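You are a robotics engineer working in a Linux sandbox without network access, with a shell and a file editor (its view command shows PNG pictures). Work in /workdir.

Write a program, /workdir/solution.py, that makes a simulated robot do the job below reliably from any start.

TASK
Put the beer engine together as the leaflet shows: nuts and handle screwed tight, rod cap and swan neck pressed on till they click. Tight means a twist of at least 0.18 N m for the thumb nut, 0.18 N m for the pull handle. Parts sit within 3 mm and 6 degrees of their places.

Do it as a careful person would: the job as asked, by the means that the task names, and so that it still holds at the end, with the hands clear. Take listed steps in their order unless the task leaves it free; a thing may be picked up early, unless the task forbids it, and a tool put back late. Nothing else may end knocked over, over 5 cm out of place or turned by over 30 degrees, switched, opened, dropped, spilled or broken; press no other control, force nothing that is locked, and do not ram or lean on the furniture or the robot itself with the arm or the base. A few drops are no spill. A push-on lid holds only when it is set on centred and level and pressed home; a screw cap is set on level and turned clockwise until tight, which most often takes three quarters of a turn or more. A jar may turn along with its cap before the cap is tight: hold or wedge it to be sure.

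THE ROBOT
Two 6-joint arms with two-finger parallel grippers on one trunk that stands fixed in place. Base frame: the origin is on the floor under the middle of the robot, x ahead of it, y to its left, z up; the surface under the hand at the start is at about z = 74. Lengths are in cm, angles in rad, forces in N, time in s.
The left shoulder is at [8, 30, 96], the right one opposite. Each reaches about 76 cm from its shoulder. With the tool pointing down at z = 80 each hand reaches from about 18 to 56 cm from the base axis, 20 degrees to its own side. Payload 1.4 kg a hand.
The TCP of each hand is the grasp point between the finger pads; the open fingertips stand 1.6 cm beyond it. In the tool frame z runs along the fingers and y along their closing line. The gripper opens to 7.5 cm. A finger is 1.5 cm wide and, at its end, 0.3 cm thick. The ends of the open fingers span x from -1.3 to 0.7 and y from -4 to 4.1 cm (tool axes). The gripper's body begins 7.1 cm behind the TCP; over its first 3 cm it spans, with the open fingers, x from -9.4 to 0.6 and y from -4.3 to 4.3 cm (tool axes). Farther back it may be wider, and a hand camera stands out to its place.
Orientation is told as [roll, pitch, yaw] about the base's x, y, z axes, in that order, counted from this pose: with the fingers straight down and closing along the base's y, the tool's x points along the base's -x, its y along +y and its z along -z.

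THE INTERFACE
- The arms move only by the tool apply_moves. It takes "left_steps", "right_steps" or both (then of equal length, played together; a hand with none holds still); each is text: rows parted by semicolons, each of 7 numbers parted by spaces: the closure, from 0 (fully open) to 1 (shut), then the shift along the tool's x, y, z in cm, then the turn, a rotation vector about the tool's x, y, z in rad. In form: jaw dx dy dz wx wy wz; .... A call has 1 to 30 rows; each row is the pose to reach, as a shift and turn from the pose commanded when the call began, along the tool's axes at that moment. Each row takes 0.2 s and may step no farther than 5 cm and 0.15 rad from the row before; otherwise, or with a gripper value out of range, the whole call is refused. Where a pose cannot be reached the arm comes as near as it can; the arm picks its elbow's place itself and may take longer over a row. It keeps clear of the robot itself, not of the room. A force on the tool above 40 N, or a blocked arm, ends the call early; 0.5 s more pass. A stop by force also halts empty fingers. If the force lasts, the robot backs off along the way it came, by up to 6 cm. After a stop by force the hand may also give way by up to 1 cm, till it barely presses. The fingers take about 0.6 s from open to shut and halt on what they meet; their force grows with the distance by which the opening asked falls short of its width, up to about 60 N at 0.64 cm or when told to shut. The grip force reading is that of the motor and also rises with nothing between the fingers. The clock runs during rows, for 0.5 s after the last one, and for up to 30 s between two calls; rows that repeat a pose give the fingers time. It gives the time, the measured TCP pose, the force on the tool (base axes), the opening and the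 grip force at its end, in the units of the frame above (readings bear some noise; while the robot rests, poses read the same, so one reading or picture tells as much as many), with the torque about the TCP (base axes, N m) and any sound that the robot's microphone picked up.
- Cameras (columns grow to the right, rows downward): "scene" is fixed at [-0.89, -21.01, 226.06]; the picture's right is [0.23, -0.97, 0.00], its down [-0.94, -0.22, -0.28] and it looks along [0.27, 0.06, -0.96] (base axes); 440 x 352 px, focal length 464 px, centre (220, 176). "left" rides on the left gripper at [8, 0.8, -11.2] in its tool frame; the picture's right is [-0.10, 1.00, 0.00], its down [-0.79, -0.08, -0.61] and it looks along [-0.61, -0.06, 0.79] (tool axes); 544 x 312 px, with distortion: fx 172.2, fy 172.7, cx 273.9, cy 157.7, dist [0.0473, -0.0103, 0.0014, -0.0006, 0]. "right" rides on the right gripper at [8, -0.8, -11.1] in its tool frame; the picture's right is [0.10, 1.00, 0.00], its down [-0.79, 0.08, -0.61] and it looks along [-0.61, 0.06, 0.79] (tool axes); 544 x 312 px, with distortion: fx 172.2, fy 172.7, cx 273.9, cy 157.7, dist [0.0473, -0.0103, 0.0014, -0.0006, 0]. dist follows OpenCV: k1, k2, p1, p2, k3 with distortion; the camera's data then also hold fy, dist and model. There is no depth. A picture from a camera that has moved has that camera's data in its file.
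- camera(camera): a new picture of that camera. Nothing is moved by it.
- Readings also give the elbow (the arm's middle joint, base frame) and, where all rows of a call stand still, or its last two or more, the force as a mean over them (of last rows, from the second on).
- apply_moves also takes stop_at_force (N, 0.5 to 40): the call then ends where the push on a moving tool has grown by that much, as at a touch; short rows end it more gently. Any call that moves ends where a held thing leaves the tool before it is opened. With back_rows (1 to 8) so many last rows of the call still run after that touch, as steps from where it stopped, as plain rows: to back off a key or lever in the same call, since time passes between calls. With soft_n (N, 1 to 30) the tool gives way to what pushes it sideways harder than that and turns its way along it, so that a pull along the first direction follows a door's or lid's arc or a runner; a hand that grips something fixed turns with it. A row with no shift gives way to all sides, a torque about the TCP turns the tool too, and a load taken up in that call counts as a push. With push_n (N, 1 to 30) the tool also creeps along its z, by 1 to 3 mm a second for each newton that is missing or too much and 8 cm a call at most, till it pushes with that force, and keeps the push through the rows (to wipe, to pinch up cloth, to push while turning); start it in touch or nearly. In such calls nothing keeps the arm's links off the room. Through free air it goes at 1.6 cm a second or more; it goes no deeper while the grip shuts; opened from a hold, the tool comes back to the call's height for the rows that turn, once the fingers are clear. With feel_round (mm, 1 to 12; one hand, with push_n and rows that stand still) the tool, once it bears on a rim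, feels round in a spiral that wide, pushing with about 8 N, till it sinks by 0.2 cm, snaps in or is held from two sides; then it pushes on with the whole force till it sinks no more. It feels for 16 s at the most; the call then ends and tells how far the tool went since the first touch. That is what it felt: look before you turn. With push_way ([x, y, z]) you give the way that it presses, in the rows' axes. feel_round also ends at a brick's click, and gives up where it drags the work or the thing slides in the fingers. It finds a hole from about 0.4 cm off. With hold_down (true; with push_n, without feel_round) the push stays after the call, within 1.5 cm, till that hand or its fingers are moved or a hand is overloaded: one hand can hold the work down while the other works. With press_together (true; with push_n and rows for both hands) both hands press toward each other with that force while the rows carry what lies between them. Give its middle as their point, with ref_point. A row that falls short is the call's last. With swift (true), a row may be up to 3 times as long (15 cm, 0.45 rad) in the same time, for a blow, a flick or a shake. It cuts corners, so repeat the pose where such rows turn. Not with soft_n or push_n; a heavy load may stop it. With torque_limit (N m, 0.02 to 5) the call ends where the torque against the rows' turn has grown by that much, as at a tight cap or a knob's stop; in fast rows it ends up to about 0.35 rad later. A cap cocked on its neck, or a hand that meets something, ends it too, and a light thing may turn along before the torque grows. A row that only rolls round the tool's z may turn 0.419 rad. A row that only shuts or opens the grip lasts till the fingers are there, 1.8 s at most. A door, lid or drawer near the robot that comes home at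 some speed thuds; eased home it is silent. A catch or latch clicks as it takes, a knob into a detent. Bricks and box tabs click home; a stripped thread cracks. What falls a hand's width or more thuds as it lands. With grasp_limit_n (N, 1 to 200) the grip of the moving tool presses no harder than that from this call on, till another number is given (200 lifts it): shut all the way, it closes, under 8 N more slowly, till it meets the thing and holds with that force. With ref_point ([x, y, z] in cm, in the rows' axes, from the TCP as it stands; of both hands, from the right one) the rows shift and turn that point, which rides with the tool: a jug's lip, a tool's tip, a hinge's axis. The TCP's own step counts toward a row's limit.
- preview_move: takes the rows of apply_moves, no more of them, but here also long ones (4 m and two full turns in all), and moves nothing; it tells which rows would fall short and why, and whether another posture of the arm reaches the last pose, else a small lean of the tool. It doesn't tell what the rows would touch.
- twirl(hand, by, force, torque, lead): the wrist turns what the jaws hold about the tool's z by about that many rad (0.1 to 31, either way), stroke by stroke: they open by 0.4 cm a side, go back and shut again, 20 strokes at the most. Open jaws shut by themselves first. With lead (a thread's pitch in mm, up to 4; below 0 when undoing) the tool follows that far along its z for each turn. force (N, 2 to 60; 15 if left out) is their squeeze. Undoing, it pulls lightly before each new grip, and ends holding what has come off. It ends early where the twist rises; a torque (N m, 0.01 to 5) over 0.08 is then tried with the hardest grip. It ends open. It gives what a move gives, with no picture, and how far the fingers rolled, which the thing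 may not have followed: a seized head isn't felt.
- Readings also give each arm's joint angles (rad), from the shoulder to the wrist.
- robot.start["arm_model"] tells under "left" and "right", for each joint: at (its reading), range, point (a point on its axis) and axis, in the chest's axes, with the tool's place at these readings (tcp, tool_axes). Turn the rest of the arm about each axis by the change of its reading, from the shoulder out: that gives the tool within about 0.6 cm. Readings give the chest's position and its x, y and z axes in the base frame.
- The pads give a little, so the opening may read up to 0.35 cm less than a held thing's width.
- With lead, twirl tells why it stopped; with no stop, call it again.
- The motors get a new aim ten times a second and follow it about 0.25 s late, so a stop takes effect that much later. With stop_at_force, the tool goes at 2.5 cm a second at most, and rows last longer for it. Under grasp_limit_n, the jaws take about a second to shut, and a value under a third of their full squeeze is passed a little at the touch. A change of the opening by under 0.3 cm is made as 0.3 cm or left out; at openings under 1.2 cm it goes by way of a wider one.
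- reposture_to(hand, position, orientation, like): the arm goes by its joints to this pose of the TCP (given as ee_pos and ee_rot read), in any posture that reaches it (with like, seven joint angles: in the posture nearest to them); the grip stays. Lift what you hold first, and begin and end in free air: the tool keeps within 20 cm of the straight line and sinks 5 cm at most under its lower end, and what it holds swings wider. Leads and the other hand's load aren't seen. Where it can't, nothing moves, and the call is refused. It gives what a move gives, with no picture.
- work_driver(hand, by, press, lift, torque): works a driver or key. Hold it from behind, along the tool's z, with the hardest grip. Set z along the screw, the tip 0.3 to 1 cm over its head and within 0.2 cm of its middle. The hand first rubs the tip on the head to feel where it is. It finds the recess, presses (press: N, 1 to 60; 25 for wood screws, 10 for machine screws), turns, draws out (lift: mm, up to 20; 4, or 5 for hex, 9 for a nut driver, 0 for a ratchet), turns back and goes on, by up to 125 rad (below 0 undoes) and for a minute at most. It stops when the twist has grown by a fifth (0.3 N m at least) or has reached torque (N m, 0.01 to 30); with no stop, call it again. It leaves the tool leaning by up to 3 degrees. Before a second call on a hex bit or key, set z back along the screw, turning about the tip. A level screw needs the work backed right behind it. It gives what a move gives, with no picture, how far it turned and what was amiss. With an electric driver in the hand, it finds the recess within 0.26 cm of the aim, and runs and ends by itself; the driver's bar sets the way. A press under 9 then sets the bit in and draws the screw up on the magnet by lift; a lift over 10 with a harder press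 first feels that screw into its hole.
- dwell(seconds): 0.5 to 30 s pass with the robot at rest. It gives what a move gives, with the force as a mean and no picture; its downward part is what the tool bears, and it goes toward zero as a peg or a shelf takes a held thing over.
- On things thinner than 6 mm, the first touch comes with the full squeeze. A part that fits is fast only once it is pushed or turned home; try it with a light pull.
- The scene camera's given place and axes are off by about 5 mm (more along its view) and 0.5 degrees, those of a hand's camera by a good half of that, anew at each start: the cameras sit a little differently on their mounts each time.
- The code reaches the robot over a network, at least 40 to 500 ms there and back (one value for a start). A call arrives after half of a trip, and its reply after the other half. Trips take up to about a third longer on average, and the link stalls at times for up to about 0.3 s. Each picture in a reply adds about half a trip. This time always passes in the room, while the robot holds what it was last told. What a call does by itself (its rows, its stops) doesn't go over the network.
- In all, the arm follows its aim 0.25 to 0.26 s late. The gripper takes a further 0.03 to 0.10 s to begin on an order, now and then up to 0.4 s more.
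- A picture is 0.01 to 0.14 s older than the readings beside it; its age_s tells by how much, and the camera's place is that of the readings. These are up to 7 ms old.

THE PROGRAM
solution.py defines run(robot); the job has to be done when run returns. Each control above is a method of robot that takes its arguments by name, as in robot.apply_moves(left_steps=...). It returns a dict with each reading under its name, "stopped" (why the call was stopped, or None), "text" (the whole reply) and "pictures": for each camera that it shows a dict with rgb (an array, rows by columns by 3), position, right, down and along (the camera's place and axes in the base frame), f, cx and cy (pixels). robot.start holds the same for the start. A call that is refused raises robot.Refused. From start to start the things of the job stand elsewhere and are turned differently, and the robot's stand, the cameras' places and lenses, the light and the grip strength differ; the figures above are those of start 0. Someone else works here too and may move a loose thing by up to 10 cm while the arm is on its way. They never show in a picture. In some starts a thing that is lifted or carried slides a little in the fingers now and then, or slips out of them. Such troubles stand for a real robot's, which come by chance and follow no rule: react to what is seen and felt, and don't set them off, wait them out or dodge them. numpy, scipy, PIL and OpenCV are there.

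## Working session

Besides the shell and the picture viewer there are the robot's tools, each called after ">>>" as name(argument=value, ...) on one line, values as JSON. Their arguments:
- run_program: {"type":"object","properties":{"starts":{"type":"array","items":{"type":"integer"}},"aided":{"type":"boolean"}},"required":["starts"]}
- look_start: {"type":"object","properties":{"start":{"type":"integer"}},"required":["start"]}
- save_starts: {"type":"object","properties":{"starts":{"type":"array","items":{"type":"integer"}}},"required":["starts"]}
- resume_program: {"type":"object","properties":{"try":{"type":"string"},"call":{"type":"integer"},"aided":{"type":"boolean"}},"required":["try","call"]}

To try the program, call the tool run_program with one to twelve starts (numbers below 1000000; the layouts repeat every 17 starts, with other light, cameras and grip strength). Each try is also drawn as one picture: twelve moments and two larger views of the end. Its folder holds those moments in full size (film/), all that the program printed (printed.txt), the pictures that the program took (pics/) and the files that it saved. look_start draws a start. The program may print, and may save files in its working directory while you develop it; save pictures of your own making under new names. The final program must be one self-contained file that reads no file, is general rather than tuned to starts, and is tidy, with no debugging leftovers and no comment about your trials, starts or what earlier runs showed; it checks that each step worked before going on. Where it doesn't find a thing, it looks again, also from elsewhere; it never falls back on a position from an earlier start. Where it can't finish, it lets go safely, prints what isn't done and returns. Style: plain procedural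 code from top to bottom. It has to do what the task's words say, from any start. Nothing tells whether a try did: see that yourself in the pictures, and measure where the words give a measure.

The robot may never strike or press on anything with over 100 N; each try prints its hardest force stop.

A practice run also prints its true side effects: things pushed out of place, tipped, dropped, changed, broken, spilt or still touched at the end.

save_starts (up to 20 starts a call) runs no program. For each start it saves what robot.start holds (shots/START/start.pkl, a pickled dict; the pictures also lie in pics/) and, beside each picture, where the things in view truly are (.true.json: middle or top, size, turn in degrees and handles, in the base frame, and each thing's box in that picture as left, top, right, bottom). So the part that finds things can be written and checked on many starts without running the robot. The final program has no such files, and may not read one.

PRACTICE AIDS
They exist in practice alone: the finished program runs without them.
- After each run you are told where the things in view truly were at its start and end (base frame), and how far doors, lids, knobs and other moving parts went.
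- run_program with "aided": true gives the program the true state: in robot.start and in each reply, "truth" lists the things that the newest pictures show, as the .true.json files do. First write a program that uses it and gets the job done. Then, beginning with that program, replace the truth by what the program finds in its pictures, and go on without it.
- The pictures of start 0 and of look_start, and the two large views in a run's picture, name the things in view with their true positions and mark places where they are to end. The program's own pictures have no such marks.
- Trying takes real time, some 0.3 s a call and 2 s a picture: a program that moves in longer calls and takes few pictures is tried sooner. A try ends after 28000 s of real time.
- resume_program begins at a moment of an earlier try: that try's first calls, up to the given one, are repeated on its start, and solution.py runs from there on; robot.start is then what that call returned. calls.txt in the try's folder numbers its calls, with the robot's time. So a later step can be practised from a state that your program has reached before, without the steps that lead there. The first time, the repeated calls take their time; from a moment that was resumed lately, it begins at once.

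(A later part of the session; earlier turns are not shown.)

>>> run_program(starts=[85,87,88,90,92,93,94,96,97,99,100,101], aided=true)

```text
start 85: the program ran to its end; ended at 956 s after 586 calls; force stops 0; side effects: none; picture: runs/056_start85/film.png
truly, at the start (base frame, cm): inlet poppet middle [52.8, 7.1, 75.3], turned 36.0 degrees; sealing ring middle [60.5, -37.6, 77.0], turned -125.0 degrees; pump cylinder middle [66.9, 21.0, 77.7], turned -22.0 degrees; piston middle [32.1, 18.8, 80.0], turned -102.0 degrees; cylinder head middle [29.5, -37.7, 75.3], turned -100.0 degrees; gland bush middle [55.7, 41.4, 75.1], turned 25.0 degrees; rocker arm middle [29.8, -51.0, 76.6], turned -107.0 degrees; pivot pin middle [55.0, -43.5, 76.8], turned -125.0 degrees; drip catcher middle [31.3, -2.8, 75.0], turned 122.0 degrees; pump clip middle [38.4, -53.3, 78.2], turned 77.0 degrees; thumb nut middle [40.7, 1.4, 74.8], turned -141.0 degrees; thumb nut middle [45.9, -5.9, 74.8], turned 58.0 degrees; rod cap middle [25.0, -20.3, 74.9], turned -51.0 degrees; swan neck middle [52.5, 17.8, 82.6], turned -96.0 degrees; pull handle middle [54.2, -50.3, 85.5], turned -125.0 degrees; parts block middle [48.8, 21.3, 75.0], turned -96.0 degrees
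truly, at the end (base frame, cm): sealing ring middle [56.9, -12.5, 76.4], turned 135.0 degrees; pump cylinder middle [57.0, -12.4, 80.4], turned 19.0 degrees; piston middle [57.0, -12.4, 83.8], turned -119.0 degrees; cylinder head middle [57.1, -11.0, 85.0], turned -90.0 degrees; rocker arm middle [29.8, -51.0, 76.6], turned -107.0 degrees; pivot pin middle [55.0, -43.5, 76.8], turned -125.0 degrees; drip catcher middle [31.3, -2.8, 75.0], turned 122.0 degrees; pump clip middle [38.4, -53.3, 78.2], turned 77.0 degrees; thumb nut middle [40.7, 1.4, 74.8], turned -141.0 degrees; thumb nut middle [61.3, -12.5, 86.8], turned -2.0 degrees; swan neck middle [52.5, 17.8, 82.6], turned -96.0 degrees; pull handle middle [54.2, -50.3, 85.5], turned -125.0 degrees; leaflet middle [82.2, 19.2, 87.3], turned -91.0 degrees; parts block middle [48.8, 21.3, 75.0], turned -96.0 degrees; peg board middle [56.8, -43.0, 75.7], turned -125.0 degrees
176 pump cylinder: the pump cylinder is not where it was
221 pump cylinder: the pump cylinder is not in sight
265 pump cylinder: the pump cylinder is not in sight
309 pump cylinder: the pump cylinder is not in sight
391 pump cylinder: the pump cylinder has turned in the hand
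TypeError: _seat() got an unexpected keyword argument 'rise'

start 87: the program ran to its end; ended at 535 s after 331 calls; force stops 0; side effects: none; picture: runs/056_start87/film.png
truly, at the start (base frame, cm): inlet poppet middle [35.3, 35.7, 75.3], turned -104.0 degrees; sealing ring middle [46.5, -4.2, 77.0], turned -91.0 degrees; pump cylinder middle [57.1, 50.0, 77.7], turned 124.0 degrees; piston middle [28.1, 18.6, 80.0], turned -89.0 degrees; cylinder head middle [28.9, 8.2, 75.3], turned -66.0 degrees; gland bush middle [24.4, 63.4, 75.1], turned 73.0 degrees; rocker arm middle [59.0, -29.2, 76.6], turned 9.0 degrees; pivot pin middle [45.1, -12.1, 76.8], turned -91.0 degrees; drip catcher middle [24.1, 28.5, 75.0], turned -86.0 degrees; pump clip middle [39.8, -29.3, 78.2], turned -47.0 degrees; thumb nut middle [57.7, 1.7, 74.8], turned -66.0 degrees; thumb nut middle [39.7, 22.7, 74.8], turned 19.0 degrees; rod cap middle [30.6, 28.7, 74.9], turned -167.0 degrees; swan neck middle [45.5, 46.6, 82.6], turned -88.0 degrees; pull handle middle [48.2, -18.2, 85.5], turned -91.0 degrees; peg board middle [46.4, -10.7, 75.7], turned -91.0 degrees
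truly, at the end (base frame, cm): sealing ring middle [52.0, 17.5, 76.5], turned -96.0 degrees; pump cylinder middle [52.1, 17.5, 80.5], turned 77.0 degrees; piston middle [52.0, 17.5, 83.8], turned 3.0 degrees; cylinder head middle [52.1, 19.0, 85.0], turned -90.0 degrees; gland bush middle [24.4, 63.4, 75.1], turned 73.0 degrees; rocker arm middle [59.0, -29.2, 76.6], turned 9.0 degrees; pivot pin middle [45.1, -12.1, 76.8], turned -91.0 degrees; drip catcher middle [24.1, 28.5, 75.0], turned -86.0 degrees; pump clip middle [39.8, -29.3, 78.2], turned -47.0 degrees; thumb nut middle [57.7, 1.7, 74.8], turned -66.0 degrees; thumb nut middle [56.3, 17.5, 86.8], turned -74.0 degrees; rod cap middle [30.6, 28.7, 74.9], turned -167.0 degrees; swan neck middle [45.5, 46.6, 82.6], turned -88.0 degrees; pull handle middle [48.2, -18.2, 85.5], turned -91.0 degrees; peg board middle [46.4, -10.7, 75.7], turned -91.0 degrees; parts block middle [41.4, 49.5, 75.0], turned -88.0 degrees
TypeError: _seat() got an unexpected keyword argument 'rise'

start 88: the program ran to its end; ended at 507 s after 366 calls; force stops 0; side effects: none; picture: runs/056_start88/film.png
truly, at the start (base frame, cm): inlet poppet middle [66.4, 46.5, 75.3], turned 8.0 degrees; sealing ring middle [52.7, -18.8, 77.0], turned -66.0 degrees; pump cylinder middle [34.0, 31.7, 77.7], turned 52.0 degrees; piston middle [45.1, 13.5, 80.0], turned 145.0 degrees; cylinder head middle [37.6, -9.8, 75.3], turned 20.0 degrees; gland bush middle [43.7, 21.8, 75.1], turned 47.0 degrees; rocker arm middle [30.9, -25.8, 76.6], turned -76.0 degrees; pivot pin middle [54.8, -26.6, 76.8], turned -66.0 degrees; drip catcher middle [35.7, 48.8, 75.0], turned 172.0 degrees; pump clip middle [39.8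, -35.5, 78.2], turned -48.0 degrees; thumb nut middle [46.7, 6.0, 74.8], turned 71.0 degrees; thumb nut middle [51.5, -1.8, 74.8], turned 35.0 degrees; rod cap middle [31.2, 10.2, 74.9], turned 39.0 degrees; swan neck middle [57.2, 35.9, 82.6], turned -90.0 degrees; pull handle middle [60.2, -30.9, 85.5], turned -66.0 degrees; peg board middle [55.3, -24.8, 75.7], turned -66.0 degrees
truly, at the end (base frame, cm): sealing ring middle [62.0, 7.5, 76.5], turned -89.0 degrees; pump cylinder middle [62.1, 7.5, 80.5], turned 108.0 degrees; piston middle [62.1, 7.4, 83.8], turned 160.0 degrees; cylinder head middle [62.0, 9.0, 85.0], turned -90.0 degrees; rocker arm middle [30.9, -25.8, 76.6], turned -76.0 degrees; drip catcher middle [35.7, 48.8, 75.0], turned 172.0 degrees; thumb nut middle [46.7, 6.0, 74.8], turned 71.0 degrees; thumb nut middle [66.3, 7.5, 86.8], turned 59.0 degrees; rod cap middle [31.2, 10.2, 74.9], turned 39.0 degrees; swan neck middle [56.8, 35.9, 82.6], turned -92.0 degrees; pull handle middle [60.2, -30.9, 85.5], turned -66.0 degrees; peg board middle [55.3, -24.8, 75.7], turned -66.0 degrees; parts block middle [53.1, 38.9, 75.0], turned -90.0 degrees; leaflet middle [85.0, 45.9, 87.3], turned -101.0 degrees
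TypeError: _seat() got an unexpected keyword argument 'rise'

start 90: the program ran to its end; ended at 790 s after 496 calls; force stops 0; side effects: none; picture: runs/056_start90/film.png
truly, at the start (base frame, cm): inlet poppet middle [34.6, 32.0, 75.3], turned -150.0 degrees; sealing ring middle [53.2, -22.8, 77.0], turned -83.0 degrees; pump cylinder middle [45.4, 48.0, 77.7], turned 94.0 degrees; piston middle [45.9, 37.2, 80.0], turned 25.0 degrees; cylinder head middle [33.9, -25.6, 75.3], turned -54.0 degrees; gland bush middle [52.0, 0.1, 75.1], turned -137.0 degrees; rocker arm middle [35.0, -41.5, 76.6], turned 103.0 degrees; pivot pin middle [53.1, -30.9, 76.8], turned -83.0 degrees; drip catcher middle [41.9, 9.8, 75.0], turned -145.0 degrees; pump clip middle [63.4, -49.1, 78.2], turned 178.0 degrees; thumb nut middle [50.3, 18.5, 74.8], turned 160.0 degrees; thumb nut middle [48.7, -5.1, 74.8], turned -178.0 degrees; rod cap middle [34.9, -2.0, 74.9], turned 148.0 degrees; swan neck middle [64.9, 29.4, 82.6], turned -108.0 degrees; pull handle middle [57.0, -36.4, 85.5], turned -83.0 degrees; peg board middle [54.1, -29.3, 75.7], turned -83.0 degrees
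truly, at the end (base frame, cm): sealing ring middle [62.1, -2.5, 76.4], turned -30.0 degrees; pump cylinder middle [62.0, -2.6, 80.4], turned 85.0 degrees; piston middle [62.1, -2.6, 83.8], turned -119.0 degrees; cylinder head middle [62.1, -1.0, 85.0], turned -90.0 degrees; gland bush middle [52.0, 0.1, 75.1], turned -137.0 degrees; rocker arm middle [35.0, -41.5, 76.6], turned 103.0 degrees; pivot pin middle [53.0, -30.9, 76.8], turned -82.0 degrees; drip catcher middle [41.9, 9.8, 75.0], turned -145.0 degrees; pump clip middle [63.4, -49.1, 78.2], turned 178.0 degrees; thumb nut middle [50.3, 18.5, 74.8], turned 160.0 degrees; thumb nut middle [66.3, -2.5, 86.8], turned 148.0 degrees; swan neck middle [64.9, 29.4, 82.6], turned -108.0 degrees; pull handle middle [57.0, -36.5, 85.5], turned -82.0 degrees; parts block middle [62.1, 33.6, 75.0], turned -108.0 degrees; leaflet middle [85.5, 25.9, 87.3], turned -91.0 degrees; peg board middle [54.0, -29.3, 75.7], turned -82.0 degrees
91 sealing ring: the left arm stopped in row 3 (left hand): the held thin
173 inlet poppet: the inlet poppet is not where it was
224 inlet poppet: the left arm stopped in row 5 (left hand): the held thin
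TypeError: _seat() got an unexpected keyword argument 'rise'

start 92: the program ran to its end; ended at 550 s after 394 calls; force stops 0; side effects: none; picture: runs/056_start92/film.png
truly, at the start (base frame, cm): inlet poppet middle [37.8, 40.2, 75.3], turned -104.0 degrees; sealing ring middle [48.2, -24.5, 77.0], turned -95.0 degrees; pump cylinder middle [35.3, 23.3, 77.7], turned 136.0 degrees; piston middle [45.3, 15.7, 80.0], turned -88.0 degrees; cylinder head middle [32.5, -9.8, 75.3], turned 156.0 degrees; gland bush middle [44.4, 48.8, 75.1], turned 139.0 degrees; rocker arm middle [65.4, -22.9, 76.6], turned -81.0 degrees; pivot pin middle [46.3, -32.3, 76.8], turned -95.0 degrees; drip catcher middle [29.1, 9.4, 75.0], turned -64.0 degrees; pump clip middle [34.9, -53.5, 78.2], turned 164.0 degrees; thumb nut middle [46.4, 3.2, 74.8], turned -93.0 degrees; thumb nut middle [28.3, -24.7, 74.8], turned -75.0 degrees; rod cap middle [42.2, -1.5, 74.9], turned -59.0 degrees; swan neck middle [55.0, 29.9, 82.6], turned -92.0 degrees; pull handle middle [49.0, -38.6, 85.5], turned -95.0 degrees; parts block middle [51.1, 33.1, 75.0], turned -92.0 degrees
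truly, at the end (base frame, cm): sealing ring middle [57.1, -2.5, 76.4], turned -69.0 degrees; pump cylinder middle [57.0, -2.5, 80.4], turned 49.0 degrees; piston middle [57.0, -2.4, 83.8], turned -106.0 degrees; cylinder head middle [57.0, -1.0, 85.0], turned -90.0 degrees; rocker arm middle [65.4, -22.9, 76.6], turned -81.0 degrees; pivot pin middle [46.3, -32.3, 76.8], turned -95.0 degrees; drip catcher middle [29.1, 9.4, 75.0], turned -64.0 degrees; pump clip middle [34.9, -53.5, 78.2], turned 164.0 degrees; thumb nut middle [61.3, -2.5, 86.8], turned -143.0 degrees; thumb nut middle [28.3, -24.7, 74.8], turned -75.0 degrees; rod cap middle [42.2, -1.5, 74.9], turned -59.0 degrees; swan neck middle [55.0, 29.9, 82.6], turned -92.0 degrees; pull handle middle [49.0, -38.6, 85.5], turned -95.0 degrees; leaflet middle [72.6, 37.2, 87.3], turned -83.0 degrees; parts block middle [51.1, 33.1, 75.0], turned -92.0 degrees; peg board middle [47.6, -30.9, 75.7], turned -95.0 degrees
254 cylinder head: the left arm stopped in row 6 (left hand): the held thi
TypeError: _seat() got an unexpected keyword argument 'rise'

start 93: the program ran to its end; ended at 525 s after 336 calls; force stops 0; side effects: none; picture: runs/056_start93/film.png
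truly, at the start (base frame, cm): inlet poppet middle [41.2, 31.5, 75.3], turned -63.0 degrees; sealing ring middle [69.8, -13.8, 77.0], turned -104.0 degrees; pump cylinder middle [39.3, 54.7, 77.7], turned -103.0 degrees; piston middle [37.8, 38.0, 80.0], turned -56.0 degrees; cylinder head middle [35.7, -5.7, 75.3], turned 20.0 degrees; gland bush middle [49.1, 27.3, 75.1], turned -81.0 degrees; rocker arm middle [49.6, -39.3, 76.6], turned 94.0 degrees; pivot pin middle [66.7, -21.3, 76.8], turned -104.0 degrees; drip catcher middle [45.6, 16.7, 75.0], turned -52.0 degrees; pump clip middle [49.6, -22.6, 78.2], turned -96.0 degrees; thumb nut middle [32.0, 7.4, 74.8], turned 165.0 degrees; thumb nut middle [34.5, 16.6, 74.8], turned 49.0 degrees; rod cap middle [30.8, 30.9, 74.9], turned -82.0 degrees; swan neck middle [67.0, 41.1, 82.6], turned -91.0 degrees; pull handle middle [68.3, -27.9, 85.5], turned -104.0 degrees; peg board middle [68.2, -20.1, 75.7], turned -104.0 degrees
truly, at the end (base frame, cm): pump cylinder middle [62.0, 7.5, 80.5], turned -118.0 degrees; piston middle [62.1, 7.5, 83.8], turned -156.0 degrees; cylinder head middle [62.1, 9.1, 85.0], turned -90.0 degrees; gland bush middle [49.1, 27.3, 75.1], turned -81.0 degrees; rocker arm middle [49.6, -39.3, 76.6], turned 94.0 degrees; pivot pin middle [66.7, -21.3, 76.8], turned -104.0 degrees; drip catcher middle [45.6, 16.7, 75.0], turned -52.0 degrees; pump clip middle [49.6, -22.6, 78.2], turned -96.0 degrees; thumb nut middle [32.0, 7.4, 74.8], turned 165.0 degrees; thumb nut middle [66.3, 7.5, 86.8], turned 124.0 degrees; swan neck middle [67.0, 41.1, 82.6], turned -91.0 degrees; pull handle middle [68.3, -27.9, 85.5], turned -104.0 degrees; peg board middle [68.2, -20.1, 75.7], turned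 -104.0 degrees; leaflet middle [86.3, 29.6, 87.3], turned -86.0 degrees; parts block middle [63.1, 44.2, 75.0], turned -91.0 degrees; brass polish tin middle [92.0, -42.0, 79.1], turned -90.0 degrees
TypeError: _seat() got an unexpected keyword argument 'rise'

start 94: the program ran to its end; ended at 567 s after 341 calls; force stops 0; side effects: none; picture: runs/056_start94/film.png
truly, at the start (base frame, cm): inlet poppet middle [41.8, 34.7, 75.3], turned 56.0 degrees; sealing ring middle [54.5, -23.8, 77.0], turned -109.0 degrees; pump cylinder middle [45.7, 47.1, 77.7], turned -100.0 degrees; piston middle [35.9, 24.6, 80.0], turned -174.0 degrees; cylinder head middle [34.4, -21.4, 75.3], turned 64.0 degrees; gland bush middle [52.2, 8.4, 75.1], turned -81.0 degrees; rocker arm middle [32.6, -36.9, 76.6], turned 105.0 degrees; pivot pin middle [50.8, -31.0, 76.8], turned -109.0 degrees; drip catcher middle [44.6, 11.4, 75.0], turned 104.0 degrees; pump clip middle [61.0, -53.8, 78.2], turned -145.0 degrees; thumb nut middle [75.2, -20.8, 74.8], turned -41.0 degrees; thumb nut middle [47.8, -10.6, 74.8], turned -122.0 degrees; rod cap middle [39.2, 1.9, 74.9], turned -37.0 degrees; swan neck middle [63.2, 30.1, 82.6], turned -85.0 degrees; pull handle middle [51.9, -37.7, 85.5], turned -109.0 degrees; parts block middle [59.0, 32.8, 75.0], turned -85.0 degrees
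truly, at the end (base frame, cm): sealing ring middle [61.9, -2.5, 76.4], turned 174.0 degrees; pump cylinder middle [62.1, -2.5, 80.4], turned -107.0 degrees; piston middle [62.1, -2.5, 83.8], turned 93.0 degrees; cylinder head middle [62.0, -1.0, 85.0], turned -90.0 degrees; gland bush middle [52.2, 8.4, 75.1], turned -81.0 degrees; rocker arm middle [32.6, -36.9, 76.6], turned 105.0 degrees; pivot pin middle [50.8, -31.0, 76.8], turned -109.0 degrees; drip catcher middle [44.6, 11.4, 75.0], turned 104.0 degrees; pump clip middle [61.0, -53.8, 78.2], turned -145.0 degrees; thumb nut middle [75.2, -20.8, 74.8], turned -41.0 degrees; thumb nut middle [66.3, -2.5, 86.8], turned -176.0 degrees; rod cap middle [39.2, 1.9, 74.9], turned -37.0 degrees; swan neck middle [63.2, 30.1, 82.6], turned -85.0 degrees; pull handle middle [51.9, -37.7, 85.5], turned -109.0 degrees; parts block middle [59.0, 32.8, 75.0], turned -85.0 degrees; leaflet middle [81.7, 16.6, 87.3], turned -95.0 degrees
TypeError: _seat() got an unexpected keyword argument 'rise'

start 96: the program ran to its end; ended at 812 s after 545 calls; force stops 0; side effects: none; picture: runs/056_start96/film.png
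truly, at the start (base frame, cm): inlet poppet middle [47.4, 39.9, 75.2], turned 163.0 degrees; sealing ring middle [49.6, -36.9, 77.0], turned -89.0 degrees; pump cylinder middle [35.6, 37.9, 77.7], turned -57.0 degrees; piston middle [45.1, 7.2, 80.0], turned 28.0 degrees; cylinder head middle [34.4, -29.7, 75.3], turned -85.0 degrees; gland bush middle [25.3, 3.8, 75.1], turned 131.0 degrees; rocker arm middle [30.2, -44.6, 76.6], turned -140.0 degrees; pivot pin middle [48.5, -44.9, 76.8], turned -89.0 degrees; drip catcher middle [34.1, -2.0, 75.0], turned -122.0 degrees; pump clip middle [75.8, -43.3, 78.2], turned -34.0 degrees; thumb nut middle [36.1, 15.5, 74.8], turned 95.0 degrees; thumb nut middle [27.2, -11.1, 74.8], turned -122.0 degrees; rod cap middle [36.4, 7.9, 74.9], turned -144.0 degrees; swan neck middle [53.0, 22.7, 82.6], turned -95.0 degrees; pull handle middle [51.8, -50.9, 85.5], turned -89.0 degrees; parts block middle [49.3, 26.1, 75.0], turned -95.0 degrees
truly, at the end (base frame, cm): sealing ring middle [57.0, -12.5, 76.5], turned -60.0 degrees; pump cylinder middle [57.1, -12.5, 80.5], turned -37.0 degrees; piston middle [57.0, -12.4, 83.8], turned 43.0 degrees; cylinder head middle [57.0, -11.0, 85.0], turned -90.0 degrees; gland bush middle [25.3, 3.8, 75.1], turned 131.0 degrees; rocker arm middle [30.2, -44.6, 76.6], turned -140.0 degrees; pivot pin middle [48.5, -44.9, 76.8], turned -89.0 degrees; drip catcher middle [34.1, -2.0, 75.0], turned -122.0 degrees; pump clip middle [75.8, -43.3, 78.2], turned -34.0 degrees; thumb nut middle [36.1, 15.5, 74.8], turned 95.0 degrees; thumb nut middle [61.3, -12.5, 86.8], turned 102.0 degrees; swan neck middle [53.0, 22.7, 82.6], turned -95.0 degrees; pull handle middle [51.8, -50.9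, 85.5], turned -89.0 degrees; leaflet middle [74.4, 23.9, 87.3], turned -87.0 degrees; parts block middle [49.3, 26.1, 75.0], turned -95.0 degrees; peg board middle [49.7, -43.4, 75.7], turned -89.0 degrees
295 inlet poppet: the inlet poppet has turned in the hand
TypeError: _seat() got an unexpected keyword argument 'rise'

start 97: the program ran to its end; ended at 649 s after 385 calls; force stops 0; side effects: none; picture: runs/056_start97/film.png
truly, at the start (base frame, cm): inlet poppet middle [27.7, 35.8, 75.3], turned -110.0 degrees; sealing ring middle [47.4, -25.2, 77.0], turned -92.0 degrees; pump cylinder middle [62.8, 24.8, 77.7], turned -123.0 degrees; piston middle [42.2, 20.7, 80.0], turned 71.0 degrees; cylinder head middle [31.6, -28.8, 75.3], turned -38.0 degrees; gland bush middle [32.9, 39.7, 75.1], turned -125.0 degrees; rocker arm middle [45.9, -49.7, 76.6], turned -178.0 degrees; pivot pin middle [45.9, -33.2, 76.8], turned -92.0 degrees; drip catcher middle [26.9, 15.9, 75.0], turned -70.0 degrees; pump clip middle [48.8, -13.9, 78.2], turned -142.0 degrees; thumb nut middle [45.7, 9.8, 74.8], turned 81.0 degrees; thumb nut middle [58.2, -20.2, 74.8], turned 101.0 degrees; rod cap middle [34.7, 32.3, 74.9], turned -96.0 degrees; swan neck middle [52.5, 33.0, 82.6], turned -90.0 degrees; pull handle middle [48.9, -39.3, 85.5], turned -92.0 degrees; peg board middle [47.2, -31.7, 75.7], turned -92.0 degrees
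truly, at the end (base frame, cm): sealing ring middle [57.0, -2.5, 76.4], turned -93.0 degrees; pump cylinder middle [57.1, -2.5, 80.4], turned -147.0 degrees; piston middle [57.1, -2.5, 83.8], turned 10.0 degrees; cylinder head middle [57.1, -1.0, 85.0], turned -90.0 degrees; rocker arm middle [45.9, -49.7, 76.6], turned -178.0 degrees; pivot pin middle [45.9, -33.2, 76.8], turned -92.0 degrees; drip catcher middle [26.9, 15.9, 75.0], turned -70.0 degrees; pump clip middle [48.8, -13.9, 78.2], turned -142.0 degrees; thumb nut middle [45.7, 9.8, 74.8], turned 81.0 degrees; thumb nut middle [61.3, -2.5, 86.8], turned 94.0 degrees; swan neck middle [52.5, 33.0, 82.6], turned -90.0 degrees; pull handle middle [48.9, -39.3, 85.5], turned -92.0 degrees; leaflet middle [84.5, 33.1, 87.3], turned -91.0 degrees; parts block middle [48.5, 36.0, 75.0], turned -90.0 degrees; peg board middle [47.2, -31.7, 75.7], turned -92.0 degrees
167 pump cylinder: the pump cylinder is not where it was
TypeError: _seat() got an unexpected keyword argument 'rise'

start 99: the program ran to its end; ended at 663 s after 366 calls; force stops 0; side effects: none; picture: runs/056_start99/film.png
truly, at the start (base frame, cm): inlet poppet middle [39.7, 56.8, 75.3], turned -155.0 degrees; sealing ring middle [55.0, -15.0, 77.0], turned -90.0 degrees; pump cylinder middle [41.0, 24.8, 77.7], turned -67.0 degrees; piston middle [50.3, 8.4, 80.0], turned -162.0 degrees; cylinder head middle [37.0, -16.3, 75.3], turned -76.0 degrees; gland bush middle [38.2, 44.9, 75.1], turned 177.0 degrees; rocker arm middle [37.8, -32.7, 76.6], turned 179.0 degrees; pivot pin middle [53.8, -23.0, 76.8], turned -90.0 degrees; drip catcher middle [35.9, 35.5, 75.0], turned -127.0 degrees; pump clip middle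 [75.4, -33.7, 78.2], turned -42.0 degrees; thumb nut middle [35.0, 15.2, 74.8], turned -8.0 degrees; thumb nut middle [42.6, 14.9, 74.8], turned 56.0 degrees; rod cap middle [33.7, 7.3, 74.9], turned -64.0 degrees; swan neck middle [69.8, 43.5, 82.6], turned -78.0 degrees; pull handle middle [57.0, -29.0, 85.5], turned -90.0 degrees
truly, at the end (base frame, cm): sealing ring middle [62.1, 7.5, 76.5], turned -91.0 degrees; pump cylinder middle [62.1, 7.5, 80.5], turned -19.0 degrees; piston middle [62.0, 7.5, 83.8], turned -145.0 degrees; cylinder head middle [62.0, 9.0, 85.0], turned -90.0 degrees; gland bush middle [38.2, 44.9, 75.1], turned 177.0 degrees; rocker arm middle [37.8, -32.7, 76.6], turned 179.0 degrees; pivot pin middle [53.8, -23.0, 76.8], turned -90.0 degrees; drip catcher middle [35.9, 35.5, 75.0], turned -127.0 degrees; pump clip middle [75.4, -33.7, 78.2], turned -42.0 degrees; thumb nut middle [66.3, 7.5, 86.8], turned -59.0 degrees; thumb nut middle [42.6, 14.9, 74.8], turned 56.0 degrees; rod cap middle [33.7, 7.3, 74.9], turned -64.0 degrees; swan neck middle [69.8, 43.5, 82.6], turned -78.0 degrees; pull handle middle [57.0, -29.0, 85.5], turned -90.0 degrees; peg board middle [55.0, -21.5, 75.7], turned -90.0 degrees; leaflet middle [86.7, 38.8, 87.3], turned -89.0 degrees
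TypeError: _seat() got an unexpected keyword argument 'rise'

start 100: the program ran to its end; ended at 1214 s after 617 calls; force stops 0; side effects: be nut is still touched; picture: runs/056_start100/film.png
truly, at the start (base frame, cm): inlet poppet middle [35.0, 6.4, 75.3], turned 11.0 degrees; sealing ring middle [58.1, -39.7, 77.0], turned -89.0 degrees; pump cylinder middle [39.7, 35.0, 77.7], turned -160.0 degrees; piston middle [51.4, -13.8, 80.0], turned 10.0 degrees; cylinder head middle [36.4, -26.2, 75.3], turned -7.0 degrees; gland bush middle [65.6, 18.2, 75.1], turned -39.0 degrees; rocker arm middle [41.5, -41.6, 76.6], turned 50.0 degrees; pivot pin middle [57.1, -47.7, 76.8], turned -89.0 degrees; drip catcher middle [45.5, 2.8, 75.0], turned -173.0 degrees; pump clip middle [43.1, -61.9, 78.2], turned -67.0 degrees; thumb nut middle [31.6, -7.7, 74.8], turned 116.0 degrees; thumb nut middle [52.4, -6.8, 74.8], turned 3.0 degrees; rod cap middle [43.7, -14.4, 74.9], turned 158.0 degrees; swan neck middle [57.8, 17.7, 82.6], turned -86.0 degrees; pull handle middle [60.4, -53.7, 85.5], turned -89.0 degrees; parts block middle [53.6, 20.5, 75.0], turned -86.0 degrees
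truly, at the end (base frame, cm): sealing ring middle [62.0, -12.4, 76.4], turned -45.0 degrees; pump cylinder middle [62.1, -12.5, 80.4], turned 103.0 degrees; piston middle [62.1, -12.5, 83.8], turned 44.0 degrees; cylinder head middle [62.0, -11.0, 85.0], turned -90.0 degrees; gland bush middle [65.6, 18.2, 75.1], turned -39.0 degrees; rocker arm middle [41.5, -41.6, 76.6], turned 50.0 degrees; pivot pin middle [57.1, -47.7, 76.8], turned -89.0 degrees; drip catcher middle [45.5, 2.8, 75.0], turned -173.0 degrees; pump clip middle [43.1, -61.9, 78.2], turned -67.0 degrees; thumb nut middle [31.6, -7.7, 74.8], turned 116.0 degrees; thumb nut middle [66.3, -12.5, 86.8], turned -25.0 degrees; swan neck middle [57.8, 17.7, 82.6], turned -86.0 degrees; pull handle middle [60.4, -53.7, 85.5], turned -89.0 degrees; parts block middle [53.6, 20.5, 75.0], turned -86.0 degrees; leaflet middle [81.4, 12.0, 87.3], turned -88.0 degrees; peg board middle [58.2, -46.2, 75.7], turned -89.0 degrees
120 inlet poppet: the inlet poppet is not where it was
217 pump cylinder: the pump cylinder is not where it was
257 pump cylinder: the pump cylinder is not in sight
294 pump cylinder: the pump cylinder is not in sight
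342 pump cylinder: the pump cylinder is not in sight
379 pump cylinder: the pump cylinder is not in sight
TypeError: _seat() got an unexpected keyword argument 'rise'

start 101: the program ran to its end; ended at 698 s after 469 calls; force stops 1, the hardest at 52 N; side effects: none; picture: runs/056_start101/film.png
truly, at the start (base frame, cm): inlet poppet middle [54.3, 43.8, 75.3], turned 41.0 degrees; sealing ring middle [60.3, -38.0, 77.0], turned -98.0 degrees; pump cylinder middle [37.7, 20.8, 77.7], turned 8.0 degrees; piston middle [49.4, -8.2, 80.0], turned -15.0 degrees; cylinder head middle [38.3, -24.5, 75.3], turned 70.0 degrees; gland bush middle [32.9, 11.7, 75.1], turned -1.0 degrees; rocker arm middle [32.9, -53.8, 76.6], turned 99.0 degrees; pivot pin middle [58.0, -45.7, 76.8], turned -98.0 degrees; drip catcher middle [37.8, -5.2, 75.0], turned 114.0 degrees; pump clip middle [41.7, -54.5, 78.2], turned 73.0 degrees; thumb nut middle [52.9, -27.4, 74.8], turned 152.0 degrees; thumb nut middle [33.1, -42.6, 74.8], turned -104.0 degrees; rod cap middle [48.3, -17.6, 74.9], turned -97.0 degrees; swan neck middle [55.3, 15.8, 82.6], turned -96.0 degrees; pull handle middle [60.2, -52.1, 85.5], turned -98.0 degrees; parts block middle [51.7, 19.3, 75.0], turned -96.0 degrees
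truly, at the end (base frame, cm): sealing ring middle [62.0, -12.5, 76.4], turned -171.0 degrees; pump cylinder middle [62.0, -12.4, 80.4], turned -48.0 degrees; piston middle [62.1, -12.5, 83.8], turned -3.0 degrees; cylinder head middle [62.0, -10.9, 85.0], turned -90.0 degrees; gland bush middle [32.9, 11.7, 75.1], turned -1.0 degrees; rocker arm middle [32.9, -53.8, 76.6], turned 99.0 degrees; pivot pin middle [58.0, -45.7, 76.8], turned -98.0 degrees; drip catcher middle [37.8, -5.2, 75.0], turned 114.0 degrees; pump clip middle [41.7, -54.5, 78.2], turned 73.0 degrees; thumb nut middle [66.3, -12.5, 86.8], turned 134.0 degrees; thumb nut middle [33.1, -42.6, 74.8], turned -104.0 degrees; swan neck middle [55.3, 15.8, 82.6], turned -96.0 degrees; pull handle middle [60.2, -52.1, 85.5], turned -98.0 degrees; leaflet middle [80.1, 18.5, 87.3], turned -86.0 degrees; parts block middle [51.7, 19.3, 75.0], turned -96.0 degrees; peg board middle [59.4, -44.4, 75.7], turned -98.0 degrees
175 inlet poppet: the left arm stopped in row 7 (left hand): the force on 
178 inlet poppet: the inlet poppet sits badly in the hand
TypeError: _seat() got an unexpected keyword argument 'rise'
```

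```bash
cd /workdir && grep -n "_seat\b\|_seat(" dev/m_run.py; python3 dev/lg.py 56:85 150 400 | cut -c1-220 | head -70
```

```text
26:wrap_fn('find_at_seat', lambda r, part, step: note('ATSEAT', part.name, eng(r.T), f'score {r.score:.2f} merit {r.merit:.2f}', truth_of(part)))
== 056_start85
150 load .28 [48] e-t [.07 .11 .24] tt 1 z [78.8, 81.6]
152 INHAND inlet poppet [-.14 -. .06] [. -.6 -.]
152 m [.23 .16 4.91] z[-.3 -.5] yaw21.0 sc [.36 .27 .51 .32] e-t [.29 -.01 .04] tt 1 z [78.8, 81.6] 
155 m [.19 -.17 3.95] z[. .1] yaw20.4 sc [.39 .24 .51 .35] e-t [.27 .02 .07] tt 2 z [77.8, 80.6] 
158 m [-.01 -.03 3.69] z[-.1 -.6] yaw20.0 sc [.41 .27 .52 .24] e-t [.19 .03 .01] tt 1 z [77.7, 80.4] 
162 m [-.08 .04 2.85] z[-.6 -.2] yaw19.9 sc [.42 .24 .53 .28] e-t [.17 .01 .07] tt 1 z [76.7, 79.4] 
169 m [-.02 .14 2.49] z[-.6 -.7] yaw19.5 sc [.43 .26 .53 .18] e-t [.27 -.05 -.18] tt 0 z [76.6, 79.3] 
169 SEATED inlet poppet -.01 [-.02 .14 2.49] z[-.6 -.7] yaw19.5
174 CHECK inlet poppet [-.01 -.01 2.48] z[-.3 -.6] yaw0.0 sc [.27 .25] e-t [.12 -.07 -.09] tt 0 z [76.6, 79.3]
174 STEP 2 pump cylinder (331, 120)
174 PLAN pump cylinder left score 1.04 final True width 5.44 tilt 60 az -25 G [-1.05 . 6.49]
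176 PRINT pump cylinder: the pump cylinder is not where it was
208 engine seen right None
208 engine seen right None
221 PRINT pump cylinder: the pump cylinder is not in sight
252 engine seen left None
252 engine seen left None
265 PRINT pump cylinder: the pump cylinder is not in sight
296 engine seen right None
309 PRINT pump cylinder: the pump cylinder is not in sight
353 AGAIN pump cylinder [66.8 21.5 77.5] tilt 0 yaw 164 merit .17 sure True err [-.1 .5 -.2] tt 0 yaw -22.0 placed False
353 PLAN pump cylinder left score .61 final True width 5.44 tilt 70 az -25 G [-.73 . 6.85]
365 load .19 [72] e-t [-.15 .57 -.29] tt 1 z [75.9, 83.4]
368 load .29 [44] e-t [.24 .25 .16] tt 2 z [78.7, 86.4]
370 INHAND pump cylinder [-.13 -.07 .15] [.3 .3 -.4]
370 m [.03 -.66 4.74] z[.9 .] yaw64.9 sc [.44 .42 .55 .33] e-t [.1 -.03 -.01] tt 2 z [78.7, 86.4] 
373 m [.11 -.27 4.17] z[.2 .3] yaw65.0 sc [.48 .36 .54 .58] e-t [.12 .04 -.08] tt 1 z [78.2, 85.8] 
376 m [.18 -.28 3.99] z[.4 1.9] yaw64.7 sc [.48 .43 .52 .52] e-t [.1 .06 -.06] tt 3 z [77.9, 85.8] 
379 m [.2 -.29 3.97] z[-.1 1.6] yaw64.6 sc [.46 .46 .52 .52] e-t [.08 -.03 -.08] tt 3 z [77.9, 85.7] 
385 m [.15 -.23 3.92] z[1.3 3.2] yaw64.7 sc [.49 .45 .52 .36] e-t [.14 .03 -.03] tt 5 z [77.7, 85.8] 
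388 m [-.31 .23 3.73] z[.6 .4] yaw65.1 sc [.48 .28 .56 .52] e-t [.12 .05 -.02] tt 1 z [77.7, 85.4] 
391 m [-.34 .22 3.72] z[.2 .] yaw65.1 sc [.49 .26 .57 .53] e-t [.18 -.01 -.03] tt 1 z [77.7, 85.3] 
391 PRINT pump cylinder: the pump cylinder has turned in the hand
394 load .33 [68] e-t [.22 -.01 -.] tt 2 z [78.7, 86.4]
397 load .41 [63] e-t [.2 .11 .18] tt 2 z [78.5, 86.2]
399 INHAND pump cylinder [.02 -.1 -.41] [.4 8.6 -.7]
399 m [-.13 -.07 4.52] z[1.1 -.8] yaw84.9 sc [.48 .42 .51 .41] e-t [.14 .02 -.03] tt 2 z [78.5, 86.2] 
TypeError: _seat() got an unexpected keyword argument 'rise'
```

```bash
cd /workdir && cat src/88_steps.py src/90_main.py
```

```text
# ---------------------------------------------------------------- the leaflet's steps

def new_step(name, seat, entries, home=0.25, finish=release, fasten=None, wider=0.7, on=None, mate=None, guided=-9,
             leans=np.eye(4)[None], tight=False, foot=(0, 0)):
    """A step puts a part on its seat, a pose in the engine frame, coming in along the seat's z.

    Entries are the distances from the seat at which it has to find a hole or a peg, and it is home when
    it is that near. Where it goes onto another part, the mate is the point of that part which it meets,
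    and which guides it down to the given distance. A tight part may need a firm push all the way. A part
    with a broad foot, given by its half sizes, may get stuck with one edge up.
    """
    stuck = [] if finish is start_thread else [*pose(on_axis(0.6, 1.2))]
    stuck += [shift(z=entries[0] / 2) @ spin(axis, side * entries[0] / 2 / half)
              for axis, half in zip((EY, EX), foot) if half for side in (-1, 1)]
    return SimpleNamespace(name=name, seat=seat, entries=entries, home=home, finish=finish, fasten=fasten, wider=wider,
                           on=on, mate=mate, guided=guided, leans=leans, tight=tight, pressed=finish is press,
                           foot=foot, stuck=stuck, sweep=16 if finish is start_thread else 1)


def hinged(*degrees):
    """Leans about a part's near edge."""
    return shift(y=-2.8) @ spin(EX, np.array(degrees) * DEG) @ shift(y=2.8)


STEPS = [
    new_step("sealing ring", shift(z=2.07), [0.45], 0.3, hook, tamp, wider=0.9,
             leans=np.concatenate([ROUND[::4] @ shift(0, -0.2, 1.45) @ spin(EX, lean * DEG) for lean in (7, 13)])),
    new_step("inlet poppet", shift(z=2.5), [1.02], wider=0.6),
    new_step("pump cylinder", shift(z=2.57), [0.95], wider=0.8),
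    new_step("piston", shift(z=3.78), [6.3], 0.35, wider=0.8, on="pump cylinder", mate=(0, 0, 7.5), tight=True),
    new_step("cylinder head", shift(z=9.76), [6.0, 2.49], wider=0.8),
    new_step("thumb nut", shift(0, STUD, 11.31), [1.3], 0.95, start_thread, screw_loosely),
    new_step("thumb nut", shift(0, -STUD, 11.31), [1.3], 0.95, start_thread, screw_pair),
    new_step("gland bush", shift(z=10.32), [5.48, 3.18, 0.98], on="piston", mate=(0, 0, 11), guided=1.8, tight=True),
    new_step("rocker arm", shift(POST, 0, 13.56), [2.35], 0.3),
    new_step("rod cap", shift(z=14.62), [1.2], 0.8, press, on="piston", mate=(0, 0, 11.9)),
    new_step("pivot pin", shift(POST, 2.39, 14.74) @ SIDEWAYS, [4.45], tight=True),
    new_step("drip catcher", shift(-11.2, 0.04, 2.07), [0.62], 0.25, lodge, leans=hinged(0, 5, 10, 15, 20), foot=(5, 2.8)),
    new_step("swan neck", shift(OUTLET, 0, 10.76), [1.57], 0.3, press, check_spout, wider=0.8,
             on="cylinder head", mate=(OUTLET, 0, 2.5)),
    new_step("pump clip", shift(POST, 0, 15.91), [2.78, 1.14], 0.35, on="rocker arm", mate=(0, 0, 3.5),
             leans=np.concatenate([hinged(0, 3) @ spin(EZ, yaw * DEG) for yaw in (-3, 0, 3)])),
    new_step("pull handle", shift(POST, 0, 17.2), [1.49], 0.92, start_thread, screw_tight, on="rocker arm", mate=(0, 0, 5)),
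]


# ---------------------------------------------------------------- the job

def fetch(part, step):
    """Takes a part in a grip that can bring it to its seat, putting it down and gripping it anew where needed."""
    for _ in range(4):
        calibrate()
        move = plan_move(part, step)
        part.failures.append(move)
        take(part, move)
        part.failures.pop()
        if move.final:
            return
        check_load(move.arm)
        put_down(part, move)
    raise Trouble(f"no grip brings the {part.name} to its place")


def is_home(step, found):
    """Whether a fit shows a part on its seat. The ring may lean round the boss, as the cylinder pushes it down."""
    off = inverse(world.engine @ step.seat) @ found.T
    leaning = step.fasten is tamp and length(off[:2, 3]) < 0.25 and off[2, 3] < 1.15
    askew = length(untwist(off @ KINDS[step.name].spins)[:, 3:]).min()
    deep = -0.38 < off[2, 3] + np.abs(off[2, :2]) @ step.foot < (step.home + 0.03 if step.tight else 0.38)
    return found.score > 0.1 and (leaning or deep and length(off[:2, 3]) < 0.5 and askew < 9 * DEG)


def find_at_seat(part, step):
    """The best fit, in pictures from near by, of a part that is on its seat or stuck on its way there."""
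    part.T = world.engine @ step.seat
    views = [view for view, _ in seat_sights(close_views(part), part)]
    read_colours(views, part)
    places = part.T @ [*pose(on_axis(*np.arange(0, step.entries[0] + 0.8, 0.6))), *step.stuck[2:]]
    straight_on, askew = (examine(views, part, places, (0.12, 0.12, 0.2, lean, lean, 0.04))[0] for lean in (0.02, 0.12))
    return askew if askew.score > straight_on.score + 0.06 else straight_on


def find_again(part, step):
    """Looks for a part that no hand holds: at its seat if it was last near there, and then all over the table."""
    calibrate()
    last, seat, part.placed = part.T, world.engine @ step.seat, False
    found = find_at_seat(part, step) if length((last - seat)[:3, 3]) < step.entries[0] + 3 else SimpleNamespace(merit=0)
    if found.merit < 0.25:
        views = survey(table_views)
        learn_from(views)
        read_colours(views)
        find_moved(views, part)
        read_colours(views, part)
        look_closer(part, rank(views, part, [*guesses(views, part)] + [last] * (not found.merit)))
        if part.sure and part.merit > 1.3 * found.merit:
            if length((part.T - last)[:3, 3]) > 1.5:
                part.failures, part.lift, part.doubts = [], 2.5 * EZ, 0
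            return
    if found.merit < 0.1:
        part.T = last
        raise Trouble(f"the {part.name} is not in sight")
    off = inverse(seat) @ found.T
    caught = length(off[:2, 3]) < 0.6 and off[2, 3] < 1.2 and (off[2, 2] > np.cos(9 * DEG) or step.fasten is tamp)
    part.placed = (caught and part.doubts < 2 if step.fasten else is_home(step, found)) and world.clicked >= step.pressed
    part.T, part.sure, part.lift, part.lean = found.T, True, (step.entries[0] + 1.5 - off[2, 3]) * way_out(step), 0.04


def recover(part, step):
    """After a mishap, draws the hands back. A part that sits well in the hand gets a second try; any other is looked for."""
    for arm in world.arms:
        if arm.load and world.clicked:
            let_go(arm, part.move, step.wider)
        free_hand(arm)
    if any(arm.load for arm in world.arms):
        part.failures.append(part.move)
        if sum(move is part.move for move in part.failures) > part.sure:
            lay_aside(part, part.move)
            look_closer(part, [SimpleNamespace(T=part.T, merit=1)])
    else:
        for arm in world.arms:
            park(arm)
        find_again(part, step)


def carry_out(step, part):
    """Does one step of the leaflet and checks it, with several attempts. Two looks from near by outweigh a failed check."""
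    part.seat, step.support, world.clicked, seen_home = step.seat, named(step.on), False, 0
    for attempt in range(9):
        try:
            if attempt or not part.sure:
                recover(part, step)
            seen_home = seen_home + 1 if part.placed and not step.fasten else 0
            if not part.placed:
                if not any(arm.load for arm in world.arms):
                    fetch(part, step)
                bring(part, step, part.move)
                insert(part, step, part.move)
                step.finish(part, step, part.move)
                part.placed, part.T = True, part.T if step.fasten else world.engine @ step.seat
            if step.fasten:
                step.fasten(part)
            if seen_home < 2 and not is_home(step, check_seat(part, step.stuck, 0.5 if step.stuck else 0.2)):
                raise Trouble(f"the {part.name} is not on its seat")
            part.T = world.engine @ step.seat
            return
        except MISHAPS as trouble:
            print(f"{step.name}: {trouble}")
    raise Trouble(f"the {step.name} could not be fitted")


def clear_hands():
    """Puts down whatever is still held and takes both arms away."""
    for action in (free_hand, lambda arm: arm.load and lay_aside(arm.load, arm.load.move), park):
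        for arm in world.arms:
            try:
                action(arm)
            except MISHAPS as trouble:
                print(f"clearing the hands: {trouble}")


def begin(robot):
    """Sets up the arms' records and surveys the table, again from elsewhere if something is not found."""
    world.robot, world.chance = robot, np.random.default_rng(0)
    world.arms = [new_arm(side, robot.start) for side in ("left", "right")]
    for _ in range(3):
        try:
            return get_bearings()
        except MISHAPS as trouble:
            print(f"survey: {trouble}")
    raise Trouble("the things were not found")


def run(robot):
    steps = list(STEPS)
    try:
        begin(robot)
        while steps:
            carry_out(steps[0], next(thing for thing in world.things if thing.name == steps[0].name and not thing.placed))
            steps.pop(0)
        print("The beer engine is put together.")
    except Trouble as trouble:
        print(f"Stopped, as {trouble}. Not fitted: {', '.join(step.name for step in steps)}.")
    clear_hands()
```

```bash
cd /workdir && cat dev/m_run.py | cut -c1-260; ls dev; grep -n "_seat" dev/*.py | cut -c1-200 | head
```

```text
# dev main: RESUME=None or checkpoint glob
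import builtins, resource, sys
def print(*a, **k):
    if 'file' in k: return builtins.print(*a, **k)
    if sys.exc_info()[0] not in (None, Trouble): note(traceback.format_exc())
    note('PRINT', *a); builtins.print(DEV.n, *[str(x)[:70] for x in a])
def rss(): return resource.getrusage(0).ru_maxrss // 1000, round(time.process_time())
def found_line(th):
    ts = DEV.truth.get(th.name) or [t for k, v in DEV.truth.items() if th.name in k for t in v]
    c = centre_of(th)[:3, 3] if th.kind else th.T[:3, 3]; e = ''
    if ts and th.name != 'leaflet':
        t = min(ts, key=lambda t: length((t['centre'] - c)[:2])); e = f"err {(c - t['centre']).round(1)} true tilt {t['tilt']} yaw {t['yaw']}"
    return f"{th.name} {c.round(1)} tilt {np.degrees(np.arccos(np.clip(th.T[2,2],-1,1))):.0f} yaw {np.degrees(heading(th.T)):.0f} merit {getattr(th,'merit',0):.2f} sure {th.sure} {e}"
_find_things = find_things
def find_things(views):
    keep('survey', views=views); _find_things(views)
    for th in world.things: note('FOUND', found_line(th))
def _rank(r, views, part, poses):
    note('rank', len(views), found_line(part), np.array([f.merit for f in r]))
    if len(views) < 5:
        for v in views:
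            f = fit([(v, cover(v, part))], part.shape, part.T, centre_of(part), (.4, .4, .2, 0, 0, .05), 5, True); note('   own', (f.T - part.T)[:3, 3], round(f.score, 2), v.picture.get('age_s'))
        keep('v close ' + part.name, views=views, part=part); snap('close ' + part.name, views, centre_of(part)[:3, 3], max(3, .7 * part.kind.span.max()), [part])
    elif len(views) < 16: keep('resurvey', views=views, part=part)
wrap_fn('rank', _rank)
wrap_fn('find_at_seat', lambda r, part, step: note('ATSEAT', part.name, eng(r.T), f'score {r.score:.2f} merit {r.merit:.2f}', truth_of(part)))
wrap_fn('find_again', lambda r, part, step: note('AGAIN', found_line(part), 'placed', part.placed))
wrap_fn('find_large', lambda r, views, name, body: note('LARGE', name, f'{r.score:.2f}', r.T[:3, 3], round(np.degrees(heading(r.T)))))
_recover = recover
def recover(part, step):
    keep('trouble', k=[s is step for s in STEPS].index(True), part=part); _recover(part, step)
_insert = insert
def insert(part, step, move):
    k = [s is step for s in STEPS].index(True)
    keep(f'brought {k}', k=k, part=part); gap = _insert(part, step, move); note('SEATED', part.name, round(gap, 2), eng(part.T)); return gap
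def run(robot):
    try:
        first = 0
        if robot.start['t'] > 0:
            d = thaw(glob.glob('/workdir/runs/' + RESUME.replace('@', os.getcwd().split('_')[-1]))[0], robot); first = d.get('k', 13)
            if 'part' in d:
                part, step = d['part'], STEPS[first]; part.sure = 'trouble' not in RESUME
                carry_out(step, part); first += 1
        else:
            keep_truth(robot.start); begin(robot)
            note('calibrated', len(world.sightings), 'engine', world.engine[:3, 3], np.degrees(heading(world.engine)), [(np.degrees(a.offsets), a.base[:3, 3]) for a in world.arms])
        for k in range(first, LAST + 1):
            keep(f'before {k}', k=k); note('STEP', k, STEPS[k].name, rss())
            carry_out(STEPS[k], next(t for t in world.things if t.name == STEPS[k].name and not t.placed))
        print('done')
    except Trouble as e:
        print('STOP', e)
    except Exception:
        note(traceback.format_exc()); builtins.print(traceback.format_exc().strip().split("\n")[-1][:150]); return
    clear_hands()
build.py
cal.py
crude.py
dim_models.py
dims.py
dims_base.py
e1.py
ed.py
explib.py
fake.py
feas.py
found.py
hooks.py
kin.py
ld.py
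lg.py
lib.py
m_clip.py
m_exp.py
m_flex.py
m_run.py
m_yaw.py
mem.sh
off.py
pc.py
remeasure.py
sn.py
steps.py
sum.py
tilt.py
v.py
vision_old.py
dev/hooks.py:178:def _seat(r, part, *a):
dev/hooks.py:183:wrap_fn('check_seat', _seat)
dev/m_clip.py:23:wrap_fn('find_at_seat', lambda r, part, step: note('ATSEAT', part.name, eng(r.T), f'score {r.score:.2f} merit {r.merit:.2f}', truth_of(part)))
dev/m_exp.py:5:    r = check_seat(part, step); note('GAP', round((part.T - world.engine @ step.seat)[2, 3], 3), tr()); return (part.T - world.engine @ step.seat)[2, 3]
dev/m_run.py:26:wrap_fn('find_at_seat', lambda r, part, step: note('ATSEAT', part.name, eng(r.T), f'score {r.score:.2f} merit {r.merit:.2f}', truth_of(part)))
dev/steps.py:57:    check_seat(part)
```

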